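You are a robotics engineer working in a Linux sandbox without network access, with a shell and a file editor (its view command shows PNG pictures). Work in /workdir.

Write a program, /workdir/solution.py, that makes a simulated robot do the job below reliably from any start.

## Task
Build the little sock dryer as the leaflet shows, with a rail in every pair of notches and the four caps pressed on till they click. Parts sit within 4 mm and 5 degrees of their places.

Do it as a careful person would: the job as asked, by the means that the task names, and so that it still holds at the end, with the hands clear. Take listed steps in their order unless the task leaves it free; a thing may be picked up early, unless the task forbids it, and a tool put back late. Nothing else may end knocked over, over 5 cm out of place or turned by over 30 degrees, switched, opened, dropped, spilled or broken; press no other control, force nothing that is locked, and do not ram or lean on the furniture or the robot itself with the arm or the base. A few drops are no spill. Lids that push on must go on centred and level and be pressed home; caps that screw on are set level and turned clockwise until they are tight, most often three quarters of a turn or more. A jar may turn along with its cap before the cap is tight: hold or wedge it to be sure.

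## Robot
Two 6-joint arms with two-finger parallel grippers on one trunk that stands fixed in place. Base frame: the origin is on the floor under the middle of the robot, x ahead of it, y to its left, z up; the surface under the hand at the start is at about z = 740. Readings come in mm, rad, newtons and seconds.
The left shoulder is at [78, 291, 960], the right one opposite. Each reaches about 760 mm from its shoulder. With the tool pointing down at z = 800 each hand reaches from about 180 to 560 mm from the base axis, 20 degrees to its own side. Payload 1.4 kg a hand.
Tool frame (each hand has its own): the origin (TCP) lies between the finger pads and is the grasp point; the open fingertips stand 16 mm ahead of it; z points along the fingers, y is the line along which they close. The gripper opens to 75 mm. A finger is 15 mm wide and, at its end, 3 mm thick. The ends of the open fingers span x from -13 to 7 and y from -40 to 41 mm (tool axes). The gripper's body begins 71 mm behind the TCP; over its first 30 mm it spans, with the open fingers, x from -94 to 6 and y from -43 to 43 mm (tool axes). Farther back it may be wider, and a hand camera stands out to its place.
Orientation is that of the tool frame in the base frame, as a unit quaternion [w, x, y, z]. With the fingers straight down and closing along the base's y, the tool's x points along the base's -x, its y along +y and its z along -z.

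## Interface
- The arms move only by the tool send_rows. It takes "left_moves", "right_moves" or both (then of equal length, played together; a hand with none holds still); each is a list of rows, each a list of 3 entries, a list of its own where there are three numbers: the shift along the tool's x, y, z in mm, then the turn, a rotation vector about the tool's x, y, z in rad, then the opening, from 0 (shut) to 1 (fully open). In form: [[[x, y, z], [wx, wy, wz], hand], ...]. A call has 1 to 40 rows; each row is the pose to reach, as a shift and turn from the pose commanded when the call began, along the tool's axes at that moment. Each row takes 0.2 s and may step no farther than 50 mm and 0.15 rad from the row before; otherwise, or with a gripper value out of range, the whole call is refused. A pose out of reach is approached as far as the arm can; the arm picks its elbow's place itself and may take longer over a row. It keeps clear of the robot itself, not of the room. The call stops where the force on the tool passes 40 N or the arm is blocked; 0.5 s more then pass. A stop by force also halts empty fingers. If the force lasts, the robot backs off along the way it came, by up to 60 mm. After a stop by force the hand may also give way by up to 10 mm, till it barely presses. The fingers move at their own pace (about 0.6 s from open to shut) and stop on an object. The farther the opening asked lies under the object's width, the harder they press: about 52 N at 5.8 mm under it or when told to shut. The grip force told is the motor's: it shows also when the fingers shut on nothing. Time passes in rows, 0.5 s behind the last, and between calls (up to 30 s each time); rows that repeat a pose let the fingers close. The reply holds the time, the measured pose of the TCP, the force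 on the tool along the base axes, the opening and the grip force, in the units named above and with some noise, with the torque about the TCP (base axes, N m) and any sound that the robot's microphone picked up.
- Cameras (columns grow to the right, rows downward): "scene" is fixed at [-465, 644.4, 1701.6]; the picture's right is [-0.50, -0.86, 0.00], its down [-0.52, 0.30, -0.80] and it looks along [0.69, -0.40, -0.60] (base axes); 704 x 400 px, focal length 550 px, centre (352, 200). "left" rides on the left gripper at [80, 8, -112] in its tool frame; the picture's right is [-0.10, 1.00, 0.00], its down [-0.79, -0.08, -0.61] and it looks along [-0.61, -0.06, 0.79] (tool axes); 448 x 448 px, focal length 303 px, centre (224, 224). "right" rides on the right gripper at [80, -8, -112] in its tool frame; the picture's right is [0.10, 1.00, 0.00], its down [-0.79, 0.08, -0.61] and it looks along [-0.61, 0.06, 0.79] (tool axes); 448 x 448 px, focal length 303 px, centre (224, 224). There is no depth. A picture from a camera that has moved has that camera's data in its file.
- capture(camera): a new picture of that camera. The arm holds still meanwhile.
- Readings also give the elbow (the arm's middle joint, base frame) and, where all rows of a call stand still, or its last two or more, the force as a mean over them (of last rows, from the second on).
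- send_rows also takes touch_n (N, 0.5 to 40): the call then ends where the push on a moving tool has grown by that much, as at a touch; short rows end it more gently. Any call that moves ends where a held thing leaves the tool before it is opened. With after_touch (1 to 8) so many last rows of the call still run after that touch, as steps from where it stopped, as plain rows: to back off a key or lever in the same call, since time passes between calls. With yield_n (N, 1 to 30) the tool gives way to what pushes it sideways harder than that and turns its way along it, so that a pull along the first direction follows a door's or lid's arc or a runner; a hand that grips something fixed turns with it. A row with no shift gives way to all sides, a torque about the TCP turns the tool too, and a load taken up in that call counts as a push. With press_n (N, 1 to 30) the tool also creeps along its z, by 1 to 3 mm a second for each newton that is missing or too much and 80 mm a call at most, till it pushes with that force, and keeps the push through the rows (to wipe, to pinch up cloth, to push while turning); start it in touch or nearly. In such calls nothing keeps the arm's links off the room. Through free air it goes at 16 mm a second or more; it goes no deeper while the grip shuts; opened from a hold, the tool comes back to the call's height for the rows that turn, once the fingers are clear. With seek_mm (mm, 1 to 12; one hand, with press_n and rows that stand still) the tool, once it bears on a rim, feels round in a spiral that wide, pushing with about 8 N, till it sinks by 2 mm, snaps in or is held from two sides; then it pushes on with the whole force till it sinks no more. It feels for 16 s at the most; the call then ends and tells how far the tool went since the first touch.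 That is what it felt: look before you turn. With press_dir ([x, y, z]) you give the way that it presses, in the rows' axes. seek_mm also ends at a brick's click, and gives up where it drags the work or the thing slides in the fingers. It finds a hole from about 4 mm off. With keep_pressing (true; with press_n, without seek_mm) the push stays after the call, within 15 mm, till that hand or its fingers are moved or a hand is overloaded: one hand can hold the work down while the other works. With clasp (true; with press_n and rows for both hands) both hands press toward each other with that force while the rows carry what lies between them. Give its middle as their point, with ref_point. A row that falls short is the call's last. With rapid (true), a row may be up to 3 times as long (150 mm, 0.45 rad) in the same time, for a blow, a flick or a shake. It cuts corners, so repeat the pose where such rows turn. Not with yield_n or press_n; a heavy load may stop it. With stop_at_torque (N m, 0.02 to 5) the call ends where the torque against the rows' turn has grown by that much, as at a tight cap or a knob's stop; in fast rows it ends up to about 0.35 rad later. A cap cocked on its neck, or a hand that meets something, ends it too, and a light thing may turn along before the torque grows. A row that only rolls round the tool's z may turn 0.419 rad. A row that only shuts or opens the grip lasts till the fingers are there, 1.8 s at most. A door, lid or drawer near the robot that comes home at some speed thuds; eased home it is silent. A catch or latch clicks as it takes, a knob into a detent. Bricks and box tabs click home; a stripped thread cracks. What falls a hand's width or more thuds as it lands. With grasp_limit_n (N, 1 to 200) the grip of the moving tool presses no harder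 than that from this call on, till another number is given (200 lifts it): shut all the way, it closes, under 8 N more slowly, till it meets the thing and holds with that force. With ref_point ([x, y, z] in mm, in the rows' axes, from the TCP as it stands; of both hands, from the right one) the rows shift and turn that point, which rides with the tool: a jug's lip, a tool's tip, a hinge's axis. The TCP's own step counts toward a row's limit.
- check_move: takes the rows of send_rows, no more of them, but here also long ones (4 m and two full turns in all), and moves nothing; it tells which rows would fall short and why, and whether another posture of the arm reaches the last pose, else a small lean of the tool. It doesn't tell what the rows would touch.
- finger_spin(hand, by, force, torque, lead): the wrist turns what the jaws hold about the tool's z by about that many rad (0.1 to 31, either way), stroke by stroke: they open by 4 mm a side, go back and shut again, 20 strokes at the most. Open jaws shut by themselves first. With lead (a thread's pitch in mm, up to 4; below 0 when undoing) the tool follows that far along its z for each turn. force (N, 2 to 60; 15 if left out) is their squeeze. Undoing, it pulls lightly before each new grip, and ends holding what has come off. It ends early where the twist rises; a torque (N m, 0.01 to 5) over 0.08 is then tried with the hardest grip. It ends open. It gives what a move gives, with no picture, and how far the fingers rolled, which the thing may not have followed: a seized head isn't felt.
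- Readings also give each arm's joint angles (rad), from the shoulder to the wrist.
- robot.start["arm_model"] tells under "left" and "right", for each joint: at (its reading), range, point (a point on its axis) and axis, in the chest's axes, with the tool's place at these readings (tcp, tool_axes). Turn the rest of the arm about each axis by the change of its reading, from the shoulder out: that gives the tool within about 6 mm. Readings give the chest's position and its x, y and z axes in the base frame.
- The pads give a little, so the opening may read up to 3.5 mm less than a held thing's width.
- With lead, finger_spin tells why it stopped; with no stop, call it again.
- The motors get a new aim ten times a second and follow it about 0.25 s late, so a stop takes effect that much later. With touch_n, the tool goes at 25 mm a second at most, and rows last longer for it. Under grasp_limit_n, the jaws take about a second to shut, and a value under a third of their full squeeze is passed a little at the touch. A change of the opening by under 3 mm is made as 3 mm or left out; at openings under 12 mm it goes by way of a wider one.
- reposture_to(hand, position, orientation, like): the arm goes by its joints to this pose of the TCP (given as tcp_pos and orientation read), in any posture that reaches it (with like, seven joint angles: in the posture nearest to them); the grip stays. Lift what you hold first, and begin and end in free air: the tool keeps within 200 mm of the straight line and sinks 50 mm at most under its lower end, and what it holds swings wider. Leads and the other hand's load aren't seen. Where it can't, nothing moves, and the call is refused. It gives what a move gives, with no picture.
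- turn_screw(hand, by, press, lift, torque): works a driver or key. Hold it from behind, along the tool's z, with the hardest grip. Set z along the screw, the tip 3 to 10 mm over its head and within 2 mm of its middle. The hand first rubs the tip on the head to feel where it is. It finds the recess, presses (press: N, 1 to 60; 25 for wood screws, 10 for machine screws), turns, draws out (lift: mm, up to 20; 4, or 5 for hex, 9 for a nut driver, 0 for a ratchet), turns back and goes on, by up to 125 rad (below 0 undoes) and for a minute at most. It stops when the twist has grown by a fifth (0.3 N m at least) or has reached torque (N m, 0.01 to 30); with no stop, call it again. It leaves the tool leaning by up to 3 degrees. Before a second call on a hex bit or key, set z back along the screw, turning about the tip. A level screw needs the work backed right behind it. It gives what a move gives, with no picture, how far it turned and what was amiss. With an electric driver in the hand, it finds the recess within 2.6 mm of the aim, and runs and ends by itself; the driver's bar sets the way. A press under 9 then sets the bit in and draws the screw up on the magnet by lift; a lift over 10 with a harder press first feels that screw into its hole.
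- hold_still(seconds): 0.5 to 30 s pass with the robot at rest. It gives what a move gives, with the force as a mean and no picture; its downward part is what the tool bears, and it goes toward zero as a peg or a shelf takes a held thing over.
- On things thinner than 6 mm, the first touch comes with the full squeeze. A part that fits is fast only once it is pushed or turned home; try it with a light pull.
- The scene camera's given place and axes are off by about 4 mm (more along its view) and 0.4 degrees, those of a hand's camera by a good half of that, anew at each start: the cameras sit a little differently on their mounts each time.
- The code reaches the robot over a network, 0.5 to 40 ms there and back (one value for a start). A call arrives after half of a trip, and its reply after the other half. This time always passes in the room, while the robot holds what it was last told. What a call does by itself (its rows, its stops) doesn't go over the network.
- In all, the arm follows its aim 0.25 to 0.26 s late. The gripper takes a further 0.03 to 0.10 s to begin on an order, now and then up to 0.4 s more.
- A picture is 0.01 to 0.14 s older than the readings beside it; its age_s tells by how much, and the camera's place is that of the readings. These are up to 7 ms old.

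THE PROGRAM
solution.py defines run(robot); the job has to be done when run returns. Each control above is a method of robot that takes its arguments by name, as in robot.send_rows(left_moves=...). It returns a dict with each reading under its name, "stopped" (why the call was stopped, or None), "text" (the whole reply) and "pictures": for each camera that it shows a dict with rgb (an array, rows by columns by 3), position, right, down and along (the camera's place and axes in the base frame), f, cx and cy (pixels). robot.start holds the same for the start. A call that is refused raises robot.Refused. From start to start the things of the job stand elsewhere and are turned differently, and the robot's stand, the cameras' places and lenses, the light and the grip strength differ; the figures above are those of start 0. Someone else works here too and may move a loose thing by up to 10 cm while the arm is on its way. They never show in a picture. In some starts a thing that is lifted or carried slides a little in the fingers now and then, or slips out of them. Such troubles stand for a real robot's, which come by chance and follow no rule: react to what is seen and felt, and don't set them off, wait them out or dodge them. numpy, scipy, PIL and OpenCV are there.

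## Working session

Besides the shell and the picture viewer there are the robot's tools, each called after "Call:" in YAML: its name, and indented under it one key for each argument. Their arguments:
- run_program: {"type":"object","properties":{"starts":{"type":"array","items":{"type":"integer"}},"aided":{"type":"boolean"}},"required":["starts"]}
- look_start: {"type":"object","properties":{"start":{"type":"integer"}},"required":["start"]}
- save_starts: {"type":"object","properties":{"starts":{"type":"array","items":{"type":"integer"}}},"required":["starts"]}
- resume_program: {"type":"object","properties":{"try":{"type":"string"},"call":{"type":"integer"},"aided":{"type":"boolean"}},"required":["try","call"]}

Start 0 reads:
clock: 0.0
left_tcp_pos: [285.9, 174.6, 997.1]
left_orientation: [0.003, 0.003, 1.0, 0.002]
left_contact_force: [-0.4, -0.2, 0.0]
left_ft_torque: [0.04, -0.05, -0.04]
left_finger_gap: 75.0
left_grip_force: 0.1
left_joint angles: [0.438, 0.093, 0.0, 1.662, 1.384, 1.576, 0.431]
left_elbow: [100.0, 280.9, 1223.0]
right_tcp_pos: [286.6, -431.0, 993.7]
right_orientation: [-0.003, 0.005, 1.0, -0.006]
right_contact_force: [0.7, -0.3, 0.3]
right_ft_torque: [0.01, -0.01, -0.02]
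right_finger_gap: 75.0
right_grip_force: 0.0
right_joint angles: [-0.445, 0.11, 0.0, 1.656, 1.375, 1.585, -0.435]
right_elbow: [104.2, -321.1, 1221.8]
chest position: [0.0, -0.2, 960.1]
chest axes: [[1.0, -0.0004, 0.0], [0.0004, 1.0, 0.0], [0.0, 0.0, 1.0]]
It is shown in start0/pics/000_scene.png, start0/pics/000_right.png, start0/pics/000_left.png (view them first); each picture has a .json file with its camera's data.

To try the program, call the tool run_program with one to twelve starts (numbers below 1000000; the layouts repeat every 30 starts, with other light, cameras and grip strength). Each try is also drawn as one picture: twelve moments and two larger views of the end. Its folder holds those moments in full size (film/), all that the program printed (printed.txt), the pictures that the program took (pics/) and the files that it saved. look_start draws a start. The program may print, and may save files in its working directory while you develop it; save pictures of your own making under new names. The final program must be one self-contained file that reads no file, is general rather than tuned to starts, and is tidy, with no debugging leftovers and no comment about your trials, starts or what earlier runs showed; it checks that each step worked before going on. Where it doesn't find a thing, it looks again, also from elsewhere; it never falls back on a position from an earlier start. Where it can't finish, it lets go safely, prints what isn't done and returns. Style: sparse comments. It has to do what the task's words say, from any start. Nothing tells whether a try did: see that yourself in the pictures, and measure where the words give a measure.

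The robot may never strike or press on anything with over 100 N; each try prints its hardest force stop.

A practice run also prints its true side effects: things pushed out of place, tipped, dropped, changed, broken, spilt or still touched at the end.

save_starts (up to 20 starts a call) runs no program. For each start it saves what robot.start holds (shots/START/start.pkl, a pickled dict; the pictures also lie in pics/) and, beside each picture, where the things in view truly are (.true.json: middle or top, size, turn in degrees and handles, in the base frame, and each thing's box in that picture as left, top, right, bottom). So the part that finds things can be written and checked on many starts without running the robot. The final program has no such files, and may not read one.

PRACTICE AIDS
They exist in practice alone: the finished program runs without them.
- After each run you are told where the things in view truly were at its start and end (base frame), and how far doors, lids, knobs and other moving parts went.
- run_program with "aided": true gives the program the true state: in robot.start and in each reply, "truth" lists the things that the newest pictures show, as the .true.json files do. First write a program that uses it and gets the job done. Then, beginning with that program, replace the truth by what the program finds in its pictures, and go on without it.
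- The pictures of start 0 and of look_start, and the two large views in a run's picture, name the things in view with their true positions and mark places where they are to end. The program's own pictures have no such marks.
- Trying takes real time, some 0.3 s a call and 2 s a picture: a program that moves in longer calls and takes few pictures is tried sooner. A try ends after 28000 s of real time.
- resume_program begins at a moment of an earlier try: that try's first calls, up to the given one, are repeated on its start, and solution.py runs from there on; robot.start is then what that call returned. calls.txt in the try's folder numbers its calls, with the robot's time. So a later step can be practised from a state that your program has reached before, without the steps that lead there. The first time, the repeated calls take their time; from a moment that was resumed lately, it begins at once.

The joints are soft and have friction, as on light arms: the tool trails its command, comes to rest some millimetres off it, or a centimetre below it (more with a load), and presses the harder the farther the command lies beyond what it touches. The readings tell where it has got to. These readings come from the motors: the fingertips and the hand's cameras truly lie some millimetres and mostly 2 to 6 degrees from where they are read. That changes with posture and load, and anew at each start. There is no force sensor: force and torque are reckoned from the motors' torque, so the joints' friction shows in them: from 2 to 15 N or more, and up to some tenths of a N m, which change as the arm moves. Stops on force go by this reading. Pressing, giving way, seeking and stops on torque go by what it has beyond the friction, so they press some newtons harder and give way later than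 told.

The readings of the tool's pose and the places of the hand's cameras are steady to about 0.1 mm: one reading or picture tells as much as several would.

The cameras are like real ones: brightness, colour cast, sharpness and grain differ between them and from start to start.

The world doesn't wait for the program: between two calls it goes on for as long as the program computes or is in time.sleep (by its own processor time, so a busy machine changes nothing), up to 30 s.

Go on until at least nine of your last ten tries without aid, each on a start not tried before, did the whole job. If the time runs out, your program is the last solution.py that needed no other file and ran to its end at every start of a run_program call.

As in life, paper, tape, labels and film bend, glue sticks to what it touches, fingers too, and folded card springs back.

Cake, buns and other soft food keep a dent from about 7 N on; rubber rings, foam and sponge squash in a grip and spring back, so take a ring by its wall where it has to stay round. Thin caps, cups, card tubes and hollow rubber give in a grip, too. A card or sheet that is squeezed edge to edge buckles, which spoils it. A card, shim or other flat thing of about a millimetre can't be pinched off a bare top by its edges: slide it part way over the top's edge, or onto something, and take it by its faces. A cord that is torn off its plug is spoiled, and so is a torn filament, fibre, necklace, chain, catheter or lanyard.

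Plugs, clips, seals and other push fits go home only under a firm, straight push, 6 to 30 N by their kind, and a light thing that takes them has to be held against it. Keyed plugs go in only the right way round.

```bash
cd /workdir; ls -laR . | head -50; for f in start0/pics/*.json; do echo $f; cat $f; echo; done; nproc; free -g; python3 -V; python3 -c "import numpy, scipy, cv2, PIL; print(numpy.__version__, scipy.__version__, cv2.__version__, PIL.__version__)"; pip list 2>/dev/null
```

```text
.:
total 16
drwxr-xr-x  4 agent agent 4096 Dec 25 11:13 .
drwxr-xr-x 22 root  root  4096 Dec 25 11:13 ..
drwxr-xr-x  2 agent agent 4096 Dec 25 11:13 pics
drwxr-xr-x  3 agent agent 4096 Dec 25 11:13 start0

./pics:
total 8
drwxr-xr-x 2 agent agent 4096 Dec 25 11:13 .
drwxr-xr-x 4 agent agent 4096 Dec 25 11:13 ..

./start0:
total 12
drwxr-xr-x 3 agent agent 4096 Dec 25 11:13 .
drwxr-xr-x 4 agent agent 4096 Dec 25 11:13 ..
drwxr-xr-x 2 agent agent 4096 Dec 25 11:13 pics

./start0/pics:
total 916
drwxr-xr-x 2 agent agent   4096 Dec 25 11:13 .
drwxr-xr-x 3 agent agent   4096 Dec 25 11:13 ..
-rw-r--r-- 1 agent agent    195 Jan  1  1970 000_left.json
-rw-r--r-- 1 agent agent 277840 Jan  1  1970 000_left.png
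-rw-r--r-- 1 agent agent    197 Jan  1  1970 000_right.json
-rw-r--r-- 1 agent agent 259563 Jan  1  1970 000_right.png
-rw-r--r-- 1 agent agent    198 Jan  1  1970 000_scene.json
-rw-r--r-- 1 agent agent 376051 Jan  1  1970 000_scene.png
start0/pics/000_left.json
{"position": [205.7, 182.7, 1108.5], "right": [0.1046, 0.9945, 0.0032], "down": [0.782, -0.0842, 0.6176], "along": [0.6145, -0.062, -0.7865], "f": 302.6, "cx": 224.0, "cy": 224.0, "age_s": 0.022}
start0/pics/000_right.json
{"position": [207.6, -436.6, 1106.0], "right": [-0.0869, 0.9961, -0.0121], "down": [0.791, 0.0764, 0.6069], "along": [0.6056, 0.0431, -0.7946], "f": 302.6, "cx": 224.0, "cy": 224.0, "age_s": 0.043}
start0/pics/000_scene.json
{"position": [-465.0, 644.4, 1701.6], "right": [-0.5042, -0.8636, 0.0], "down": [-0.5152, 0.3008, -0.8026], "along": [0.6931, -0.4046, -0.5965], "f": 549.5, "cx": 352.0, "cy": 200.0, "age_s": 0.109}
2
               total        used        free      shared  buff/cache   available
Mem:               3           0           3           0           0           3
Swap:              0           0           0
Python 3.13.15
2.3.5 1.16.1 4.12.0 12.3.0
```

View /workdir/start0/pics/000_scene.png

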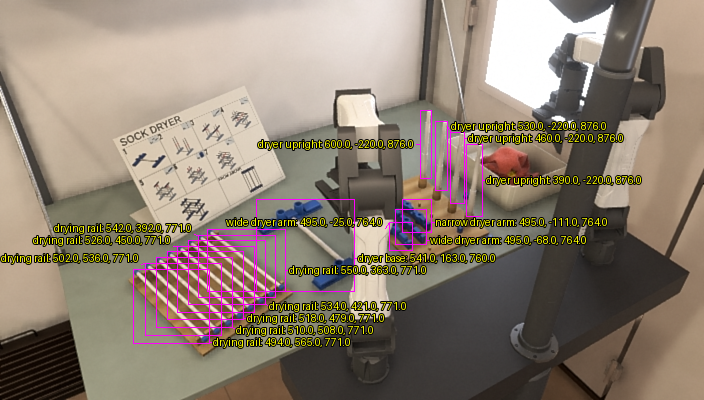

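View /workdir/start0/pics/000_right.png

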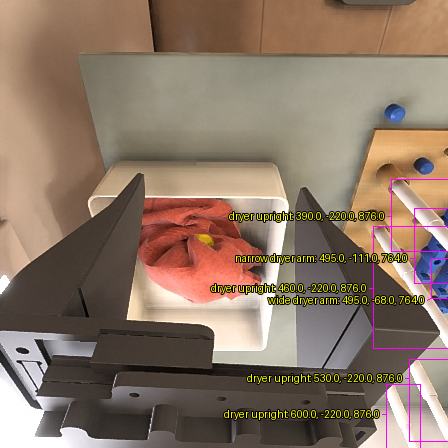

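View /workdir/start0/pics/000_left.png

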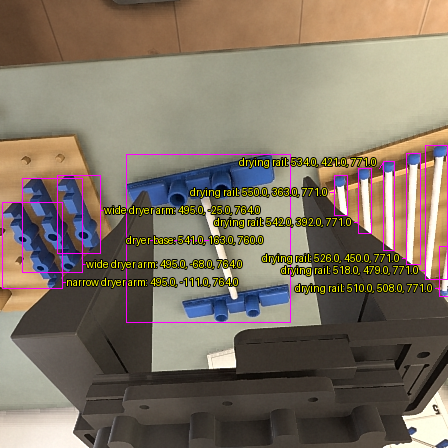

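Call:
save_starts:
  starts: [0,1,2,3,4,5,6,7,8,9,10,11,12,13,14,15,16,17,18,19]

```text
shots/0: start.pkl, pics/000_scene.true.json, pics/000_right.true.json, pics/000_left.true.json
start 1: the simulator could not run this start; take another
shots/2: start.pkl, pics/000_scene.true.json, pics/000_right.true.json, pics/000_left.true.json
shots/3: start.pkl, pics/000_scene.true.json, pics/000_right.true.json, pics/000_left.true.json
shots/4: start.pkl, pics/000_scene.true.json, pics/000_right.true.json, pics/000_left.true.json
shots/5: start.pkl, pics/000_scene.true.json, pics/000_right.true.json, pics/000_left.true.json
shots/6: start.pkl, pics/000_scene.true.json, pics/000_right.true.json, pics/000_left.true.json
shots/7: start.pkl, pics/000_scene.true.json, pics/000_right.true.json, pics/000_left.true.json
shots/8: start.pkl, pics/000_scene.true.json, pics/000_right.true.json, pics/000_left.true.json
shots/9: start.pkl, pics/000_scene.true.json, pics/000_right.true.json, pics/000_left.true.json
shots/10: start.pkl, pics/000_scene.true.json, pics/000_right.true.json, pics/000_left.true.json
shots/11: start.pkl, pics/000_scene.true.json, pics/000_right.true.json, pics/000_left.true.json
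shots/12: start.pkl, pics/000_scene.true.json, pics/000_right.true.json, pics/000_left.true.json
shots/13: start.pkl, pics/000_scene.true.json, pics/000_right.true.json, pics/000_left.true.json
shots/14: start.pkl, pics/000_scene.true.json, pics/000_right.true.json, pics/000_left.true.json
shots/15: start.pkl, pics/000_scene.true.json, pics/000_right.true.json, pics/000_left.true.json
shots/16: start.pkl, pics/000_scene.true.json, pics/000_right.true.json, pics/000_left.true.json
shots/17: start.pkl, pics/000_scene.true.json, pics/000_right.true.json, pics/000_left.true.json
shots/18: start.pkl, pics/000_scene.true.json, pics/000_right.true.json, pics/000_left.true.json
shots/19: start.pkl, pics/000_scene.true.json, pics/000_right.true.json, pics/000_left.true.json
```

Call:
look_start:
  start: 1

```text
start 1: the simulator could not run this start; take another
```

```bash
cd /workdir; ls -R shots/0 shots/2; for f in shots/0/pics/*.true.json; do echo $f; cat $f; echo; done; python3 -c "
import pickle
d=pickle.load(open('shots/0/start.pkl','rb'))
for k,v in d.items():
    if k=='pictures':
        for c,p in v.items(): print(c,{a:(b if a!='rgb' else b.shape) for a,b in p.items()})
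    else: print(k,repr(v))
"
```

```text
shots/0:
pics
start.pkl

shots/0/pics:
000_left.json
000_left.png
000_left.true.json
000_right.json
000_right.png
000_right.true.json
000_scene.json
000_scene.png
000_scene.true.json

shots/2:
pics
start.pkl

shots/2/pics:
000_left.json
000_left.png
000_left.true.json
000_right.json
000_right.png
000_right.true.json
000_scene.json
000_scene.png
000_scene.true.json
shots/0/pics/000_left.true.json
{"time_s": 0.0, "things": [{"name": "dryer base", "centre": [541.0, 163.0, 760.0], "size": [298.0, 200.0, 40.0], "yaw": 9.0, "tilt": 0, "foot_top_z": [740.0, 780.0], "box": [126, 154, 290, 322]}, {"name": "drying rail", "centre": [494.0, 565.0, 771.0], "size": [302.0, 13.0, 13.0], "yaw": 16.0, "tilt": 0, "foot_top_z": [764.0, 777.0]}, {"name": "drying rail", "centre": [502.0, 536.0, 771.0], "size": [302.0, 13.0, 13.0], "yaw": 16.0, "tilt": 0, "foot_top_z": [764.0, 777.0]}, {"name": "drying rail", "centre": [510.0, 508.0, 771.0], "size": [302.0, 13.0, 13.0], "yaw": 16.0, "tilt": 0, "foot_top_z": [764.0, 777.0], "box": [439, 246, 448, 296]}, {"name": "drying rail", "centre": [518.0, 479.0, 771.0], "size": [302.0, 13.0, 13.0], "yaw": 16.0, "tilt": 0, "foot_top_z": [764.0, 777.0], "box": [425, 145, 447, 279]}, {"name": "drying rail", "centre": [526.0, 450.0, 771.0], "size": [302.0, 13.0, 13.0], "yaw": 16.0, "tilt": 0, "foot_top_z": [764.0, 777.0], "box": [406, 153, 420, 264]}, {"name": "drying rail", "centre": [534.0, 421.0, 771.0], "size": [302.0, 13.0, 13.0], "yaw": 16.0, "tilt": 0, "foot_top_z": [764.0, 777.0], "box": [383, 161, 394, 250]}, {"name": "drying rail", "centre": [542.0, 392.0, 771.0], "size": [302.0, 13.0, 13.0], "yaw": 16.0, "tilt": 0, "foot_top_z": [764.0, 777.0], "box": [358, 168, 371, 233]}, {"name": "drying rail", "centre":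 [550.0, 363.0, 771.0], "size": [302.0, 13.0, 13.0], "yaw": 16.0, "tilt": 0, "foot_top_z": [764.0, 777.0], "box": [334, 175, 347, 215]}, {"name": "dryer upright", "centre": [390.0, -220.0, 876.0], "size": [16.0, 16.0, 251.0], "yaw": -90.0, "tilt": 0, "foot_top_z": [751.0, 1002.0]}, {"name": "dryer upright", "centre": [460.0, -220.0, 876.0], "size": [16.0, 16.0, 251.0], "yaw": -90.0, "tilt": 0, "foot_top_z": [751.0, 1002.0]}, {"name": "dryer upright", "centre": [530.0, -220.0, 876.0], "size": [16.0, 16.0, 251.0], "yaw": -90.0, "tilt": 0, "foot_top_z": [751.0, 1002.0]}, {"name": "dryer upright", "centre": [600.0, -220.0, 876.0], "size": [16.0, 16.0, 251.0], "yaw": -90.0, "tilt": 0, "foot_top_z": [751.0, 1002.0]}, {"name": "wide dryer arm", "centre": [495.0, -25.0, 764.0], "size": [218.0, 24.0, 26.0], "yaw": 0.0, "tilt": 0, "foot_top_z": [751.0, 777.0], "box": [57, 175, 100, 253]}, {"name": "wide dryer arm", "centre": [495.0, -68.0, 764.0], "size": [218.0, 24.0, 26.0], "yaw": 0.0, "tilt": 0, "foot_top_z": [751.0, 777.0], "box": [22, 178, 82, 272]}, {"name": "narrow dryer arm", "centre": [495.0, -111.0, 764.0], "size": [148.0, 24.0, 26.0], "yaw": 0.0, "tilt": 0, "foot_top_z": [751.0, 777.0], "box": [2, 202, 62, 288]}]}
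shots/0/pics/000_right.true.json
{"time_s": 0.0, "things": [{"name": "dryer base", "centre": [541.0, 163.0, 760.0], "size": [298.0, 200.0, 40.0], "yaw": 9.0, "tilt": 0, "foot_top_z": [740.0, 780.0]}, {"name": "drying rail", "centre": [494.0, 565.0, 771.0], "size": [302.0, 13.0, 13.0], "yaw": 16.0, "tilt": 0, "foot_top_z": [764.0, 777.0]}, {"name": "drying rail", "centre": [502.0, 536.0, 771.0], "size": [302.0, 13.0, 13.0], "yaw": 16.0, "tilt": 0, "foot_top_z": [764.0, 777.0]}, {"name": "drying rail", "centre": [510.0, 508.0, 771.0], "size": [302.0, 13.0, 13.0], "yaw": 16.0, "tilt": 0, "foot_top_z": [764.0, 777.0]}, {"name": "drying rail", "centre": [518.0, 479.0, 771.0], "size": [302.0, 13.0, 13.0], "yaw": 16.0, "tilt": 0, "foot_top_z": [764.0, 777.0]}, {"name": "drying rail", "centre": [526.0, 450.0, 771.0], "size": [302.0, 13.0, 13.0], "yaw": 16.0, "tilt": 0, "foot_top_z": [764.0, 777.0]}, {"name": "drying rail", "centre": [534.0, 421.0, 771.0], "size": [302.0, 13.0, 13.0], "yaw": 16.0, "tilt": 0, "foot_top_z": [764.0, 777.0]}, {"name": "drying rail", "centre": [542.0, 392.0, 771.0], "size": [302.0, 13.0, 13.0], "yaw": 16.0, "tilt": 0, "foot_top_z": [764.0, 777.0]}, {"name": "drying rail", "centre": [550.0, 363.0, 771.0], "size": [302.0, 13.0, 13.0], "yaw": 16.0, "tilt": 0, "foot_top_z": [764.0, 777.0]}, {"name": "dryer upright", "centre": [390.0, -220.0, 876.0], "size": [16.0, 16.0, 251.0], "yaw": -90.0, "tilt": 0, "foot_top_z": [751.0, 1002.0], "box": [391, 179, 448, 251]}, {"name": "dryer upright", "centre": [460.0, -220.0, 876.0], "size": [16.0, 16.0, 251.0], "yaw": -90.0, "tilt": 0, "foot_top_z": [751.0, 1002.0], "box": [373, 226, 448, 348]}, {"name": "dryer upright", "centre": [530.0, -220.0, 876.0], "size": [16.0, 16.0, 251.0], "yaw": -90.0, "tilt": 0, "foot_top_z":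 [751.0, 1002.0], "box": [409, 359, 448, 441]}, {"name": "dryer upright", "centre": [600.0, -220.0, 876.0], "size": [16.0, 16.0, 251.0], "yaw": -90.0, "tilt": 0, "foot_top_z": [751.0, 1002.0], "box": [386, 384, 420, 448]}, {"name": "wide dryer arm", "centre": [495.0, -25.0, 764.0], "size": [218.0, 24.0, 26.0], "yaw": 0.0, "tilt": 0, "foot_top_z": [751.0, 777.0]}, {"name": "wide dryer arm", "centre": [495.0, -68.0, 764.0], "size": [218.0, 24.0, 26.0], "yaw": 0.0, "tilt": 0, "foot_top_z": [751.0, 777.0], "box": [431, 258, 448, 298]}, {"name": "narrow dryer arm", "centre": [495.0, -111.0, 764.0], "size": [148.0, 24.0, 26.0], "yaw": 0.0, "tilt": 0, "foot_top_z": [751.0, 777.0], "box": [414, 208, 448, 283]}]}
shots/0/pics/000_scene.true.json
{"time_s": 0.0, "things": [{"name": "dryer base", "centre": [541.0, 163.0, 760.0], "size": [298.0, 200.0, 40.0], "yaw": 9.0, "tilt": 0, "foot_top_z": [740.0, 780.0], "box": [256, 199, 354, 291]}, {"name": "drying rail", "centre": [494.0, 565.0, 771.0], "size": [302.0, 13.0, 13.0], "yaw": 16.0, "tilt": 0, "foot_top_z": [764.0, 777.0], "box": [133, 269, 209, 343]}, {"name": "drying rail", "centre": [502.0, 536.0, 771.0], "size": [302.0, 13.0, 13.0], "yaw": 16.0, "tilt": 0, "foot_top_z": [764.0, 777.0], "box": [145, 263, 221, 335]}, {"name": "drying rail", "centre": [510.0, 508.0, 771.0], "size": [302.0, 13.0, 13.0], "yaw": 16.0, "tilt": 0, "foot_top_z": [764.0, 777.0], "box": [156, 257, 232, 327]}, {"name": "drying rail", "centre": [518.0, 479.0, 771.0], "size": [302.0, 13.0, 13.0], "yaw": 16.0, "tilt": 0, "foot_top_z": [764.0, 777.0], "box": [167, 251, 243, 319]}, {"name": "drying rail", "centre": [526.0, 450.0, 771.0], "size": [302.0, 13.0, 13.0], "yaw": 16.0, "tilt": 0, "foot_top_z": [764.0, 777.0], "box": [177, 246, 254, 312]}, {"name":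 "drying rail", "centre": [534.0, 421.0, 771.0], "size": [302.0, 13.0, 13.0], "yaw": 16.0, "tilt": 0, "foot_top_z": [764.0, 777.0], "box": [188, 240, 265, 304]}, {"name": "drying rail", "centre": [542.0, 392.0, 771.0], "size": [302.0, 13.0, 13.0], "yaw": 16.0, "tilt": 0, "foot_top_z": [764.0, 777.0], "box": [198, 235, 275, 297]}, {"name": "drying rail", "centre": [550.0, 363.0, 771.0], "size": [302.0, 13.0, 13.0], "yaw": 16.0, "tilt": 0, "foot_top_z": [764.0, 777.0], "box": [207, 229, 285, 291]}, {"name": "dryer upright", "centre": [390.0, -220.0, 876.0], "size": [16.0, 16.0, 251.0], "yaw": -90.0, "tilt": 0, "foot_top_z": [751.0, 1002.0], "box": [466, 144, 482, 216]}, {"name": "dryer upright", "centre": [460.0, -220.0, 876.0], "size": [16.0, 16.0, 251.0], "yaw": -90.0, "tilt": 0, "foot_top_z": [751.0, 1002.0], "box": [450, 132, 464, 203]}, {"name": "dryer upright", "centre": [530.0, -220.0, 876.0], "size": [16.0, 16.0, 251.0], "yaw": -90.0, "tilt": 0, "foot_top_z": [751.0, 1002.0], "box": [435, 121, 447, 190]}, {"name": "dryer upright", "centre": [600.0, -220.0, 876.0], "size": [16.0, 16.0, 251.0], "yaw": -90.0, "tilt": 0, "foot_top_z": [751.0, 1002.0], "box": [420, 110, 431, 178]}, {"name": "wide dryer arm", "centre": [495.0, -25.0, 764.0], "size": [218.0, 24.0, 26.0], "yaw": 0.0, "tilt": 0, "foot_top_z": [751.0, 777.0], "box": [389, 222, 412, 250]}, {"name": "wide dryer arm", "centre": [495.0, -68.0, 764.0], "size": [218.0, 24.0, 26.0], "yaw": 0.0, "tilt": 0, "foot_top_z": [751.0, 777.0], "box": [395, 209, 426, 244]}, {"name": "narrow dryer arm", "centre": [495.0, -111.0, 764.0], "size": [148.0, 24.0, 26.0], "yaw": 0.0, "tilt": 0, "foot_top_z": [751.0, 777.0], "box": [402, 199, 431, 232]}]}
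stopped None
text 'clock: 0.0\nleft_tcp_pos: [285.9, 174.6, 997.1]\nleft_orientation: [0.003, 0.003, 1.0, 0.002]\nleft_contact_force: [-0.4, -0.2, 0.0]\nleft_ft_torque: [0.04, -0.05, -0.04]\nleft_finger_gap: 75.0\nleft_grip_force: 0.1\nleft_joint angles: [0.438, 0.093, 0.0, 1.662, 1.384, 1.576, 0.431]\nleft_elbow: [100.0, 280.9, 1223.0]\nright_tcp_pos: [286.6, -431.0, 993.7]\nright_orientation: [-0.003, 0.005, 1.0, -0.006]\nright_contact_force: [0.7, -0.3, 0.3]\nright_ft_torque: [0.01, -0.01, -0.02]\nright_finger_gap: 75.0\nright_grip_force: 0.0\nright_joint angles: [-0.445, 0.11, 0.0, 1.656, 1.375, 1.585, -0.435]\nright_elbow: [104.2, -321.1, 1221.8]\nchest position: [0.0, -0.2, 960.1]\nchest axes: [[1.0, -0.0004, 0.0], [0.0004, 1.0, 0.0], [0.0, 0.0, 1.0]]'
clock 0.0
left_tcp_pos [285.9, 174.6, 997.1]
left_orientation [0.003, 0.003, 1.0, 0.002]
left_contact_force [-0.4, -0.2, 0.0]
left_ft_torque [0.04, -0.05, -0.04]
left_finger_gap 75.0
left_grip_force 0.1
left_joint angles [0.438, 0.093, 0.0, 1.662, 1.384, 1.576, 0.431]
left_elbow [100.0, 280.9, 1223.0]
right_tcp_pos [286.6, -431.0, 993.7]
right_orientation [-0.003, 0.005, 1.0, -0.006]
right_contact_force [0.7, -0.3, 0.3]
right_ft_torque [0.01, -0.01, -0.02]
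right_finger_gap 75.0
right_grip_force 0.0
right_joint angles [-0.445, 0.11, 0.0, 1.656, 1.375, 1.585, -0.435]
right_elbow [104.2, -321.1, 1221.8]
chest position [0.0, -0.2, 960.1]
chest axes [[1.0, -0.0004, 0.0], [0.0004, 1.0, 0.0], [0.0, 0.0, 1.0]]
scene {'position': array([-465. ,  644.4, 1701.6]), 'right': array([-0.5042, -0.8636,  0.    ]), 'down': array([-0.5152,  0.3008, -0.8026]), 'along': array([ 0.6931, -0.4046, -0.5965]), 'f': 549.5, 'cx': 352.0, 'cy': 200.0, 'age_s': 0.109, 'rgb': (400, 704, 3)}
right {'position': array([ 207.6, -436.6, 1106. ]), 'right': array([-0.0869,  0.9961, -0.0121]), 'down': array([0.791 , 0.0764, 0.6069]), 'along': array([ 0.6056,  0.0431, -0.7946]), 'f': 302.6, 'cx': 224.0, 'cy': 224.0, 'age_s': 0.043, 'rgb': (448, 448, 3)}
left {'position': array([ 205.7,  182.7, 1108.5]), 'right': array([0.1046, 0.9945, 0.0032]), 'down': array([ 0.782 , -0.0842,  0.6176]), 'along': array([ 0.6145, -0.062 , -0.7865]), 'f': 302.6, 'cx': 224.0, 'cy': 224.0, 'age_s': 0.022, 'rgb': (448, 448, 3)}
arm_model {'left': {'at': [0.43808, 0.09198, 0.0, 1.66086, 1.38317, 1.57638, 0.43162], 'range': [[-2.58309, 3.01942], [-1.53589, 2.05949], [0.0, 0.0], [0.03491, 3.05433], [-1.53589, 1.53589], [0.03491, 3.10669], [-2.05949, 2.05949]], 'point': [[60.0, 300.0, -40.9], [78.1, 291.5, 0.0], [78.1, 291.5, 0.0], [100.1, 281.2, 262.9], [328.1, 174.4, 277.5], [364.2, 157.5, 203.7], [328.7, 174.3, 168.2]], 'axis': [[0.0, 0.0, -1.0], [0.4243, 0.9055, 0.0], [0.0, 0.0, 0.0], [0.4243, 0.9055, 0.0], [0.4243, 0.9055, 0.0], [0.9055, -0.4242, 0.0055], [-0.0073, -0.0027, 1.0]], 'slides': [False, False, False, False, False, False, False], 'tcp': [285.7, 175.0, 36.9], 'tool_axes': [[-1.0, 0.0065, -0.0073], [0.0064, 1.0, 0.0027], [0.0073, 0.0027, -1.0]]}, 'right': {'at': [-0.44454, 0.10961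, 0.0, 1.65579, 1.37584, 1.58441, -0.43476], 'range': [[-2.58309, 3.01942], [-1.53589, 2.05949], [0.0, 0.0], [0.03491, 3.05433], [-1.53589, 1.53589], [0.03491, 3.10669], [-2.05949, 2.05949]], 'point': [[60.0, -300.0, -40.9], [78.1, -308.6, 0.0], [78.1, -308.6, 0.0], [104.1, -321.0, 262.4], [331.6, -429.3, 273.9], [367.3, -446.4, 199.9], [331.5, -429.8, 164.6]], 'axis': [[0.0, 0.0, 1.0], [0.43, 0.9028, 0.0], [0.0, 0.0, 0.0], [0.43, 0.9028, 0.0], [0.43, 0.9028, 0.0], [-0.9028, 0.43, -0.0004], [-0.0055, -0.0125, -0.9999]], 'slides': [False, False, False, False, False, False, False], 'tcp': [286.7, -431.0, 33.8], 'tool_axes': [[-0.9999, 0.0097, 0.0054], [0.0097, 0.9999, -0.0125], [-0.0055, -0.0125, -0.9999]]}}
```

Call:
save_starts:
  starts: [20,21,22,23,24,25,26,27,28,29,31]

```text
shots/20: start.pkl, pics/000_scene.true.json, pics/000_right.true.json, pics/000_left.true.json
shots/21: start.pkl, pics/000_scene.true.json, pics/000_right.true.json, pics/000_left.true.json
shots/22: start.pkl, pics/000_scene.true.json, pics/000_right.true.json, pics/000_left.true.json
shots/23: start.pkl, pics/000_scene.true.json, pics/000_right.true.json, pics/000_left.true.json
shots/24: start.pkl, pics/000_scene.true.json, pics/000_right.true.json, pics/000_left.true.json
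shots/25: start.pkl, pics/000_scene.true.json, pics/000_right.true.json, pics/000_left.true.json
shots/26: start.pkl, pics/000_scene.true.json, pics/000_right.true.json, pics/000_left.true.json
shots/27: start.pkl, pics/000_scene.true.json, pics/000_right.true.json, pics/000_left.true.json
shots/28: start.pkl, pics/000_scene.true.json, pics/000_right.true.json, pics/000_left.true.json
shots/29: start.pkl, pics/000_scene.true.json, pics/000_right.true.json, pics/000_left.true.json
shots/31: start.pkl, pics/000_scene.true.json, pics/000_right.true.json, pics/000_left.true.json
```

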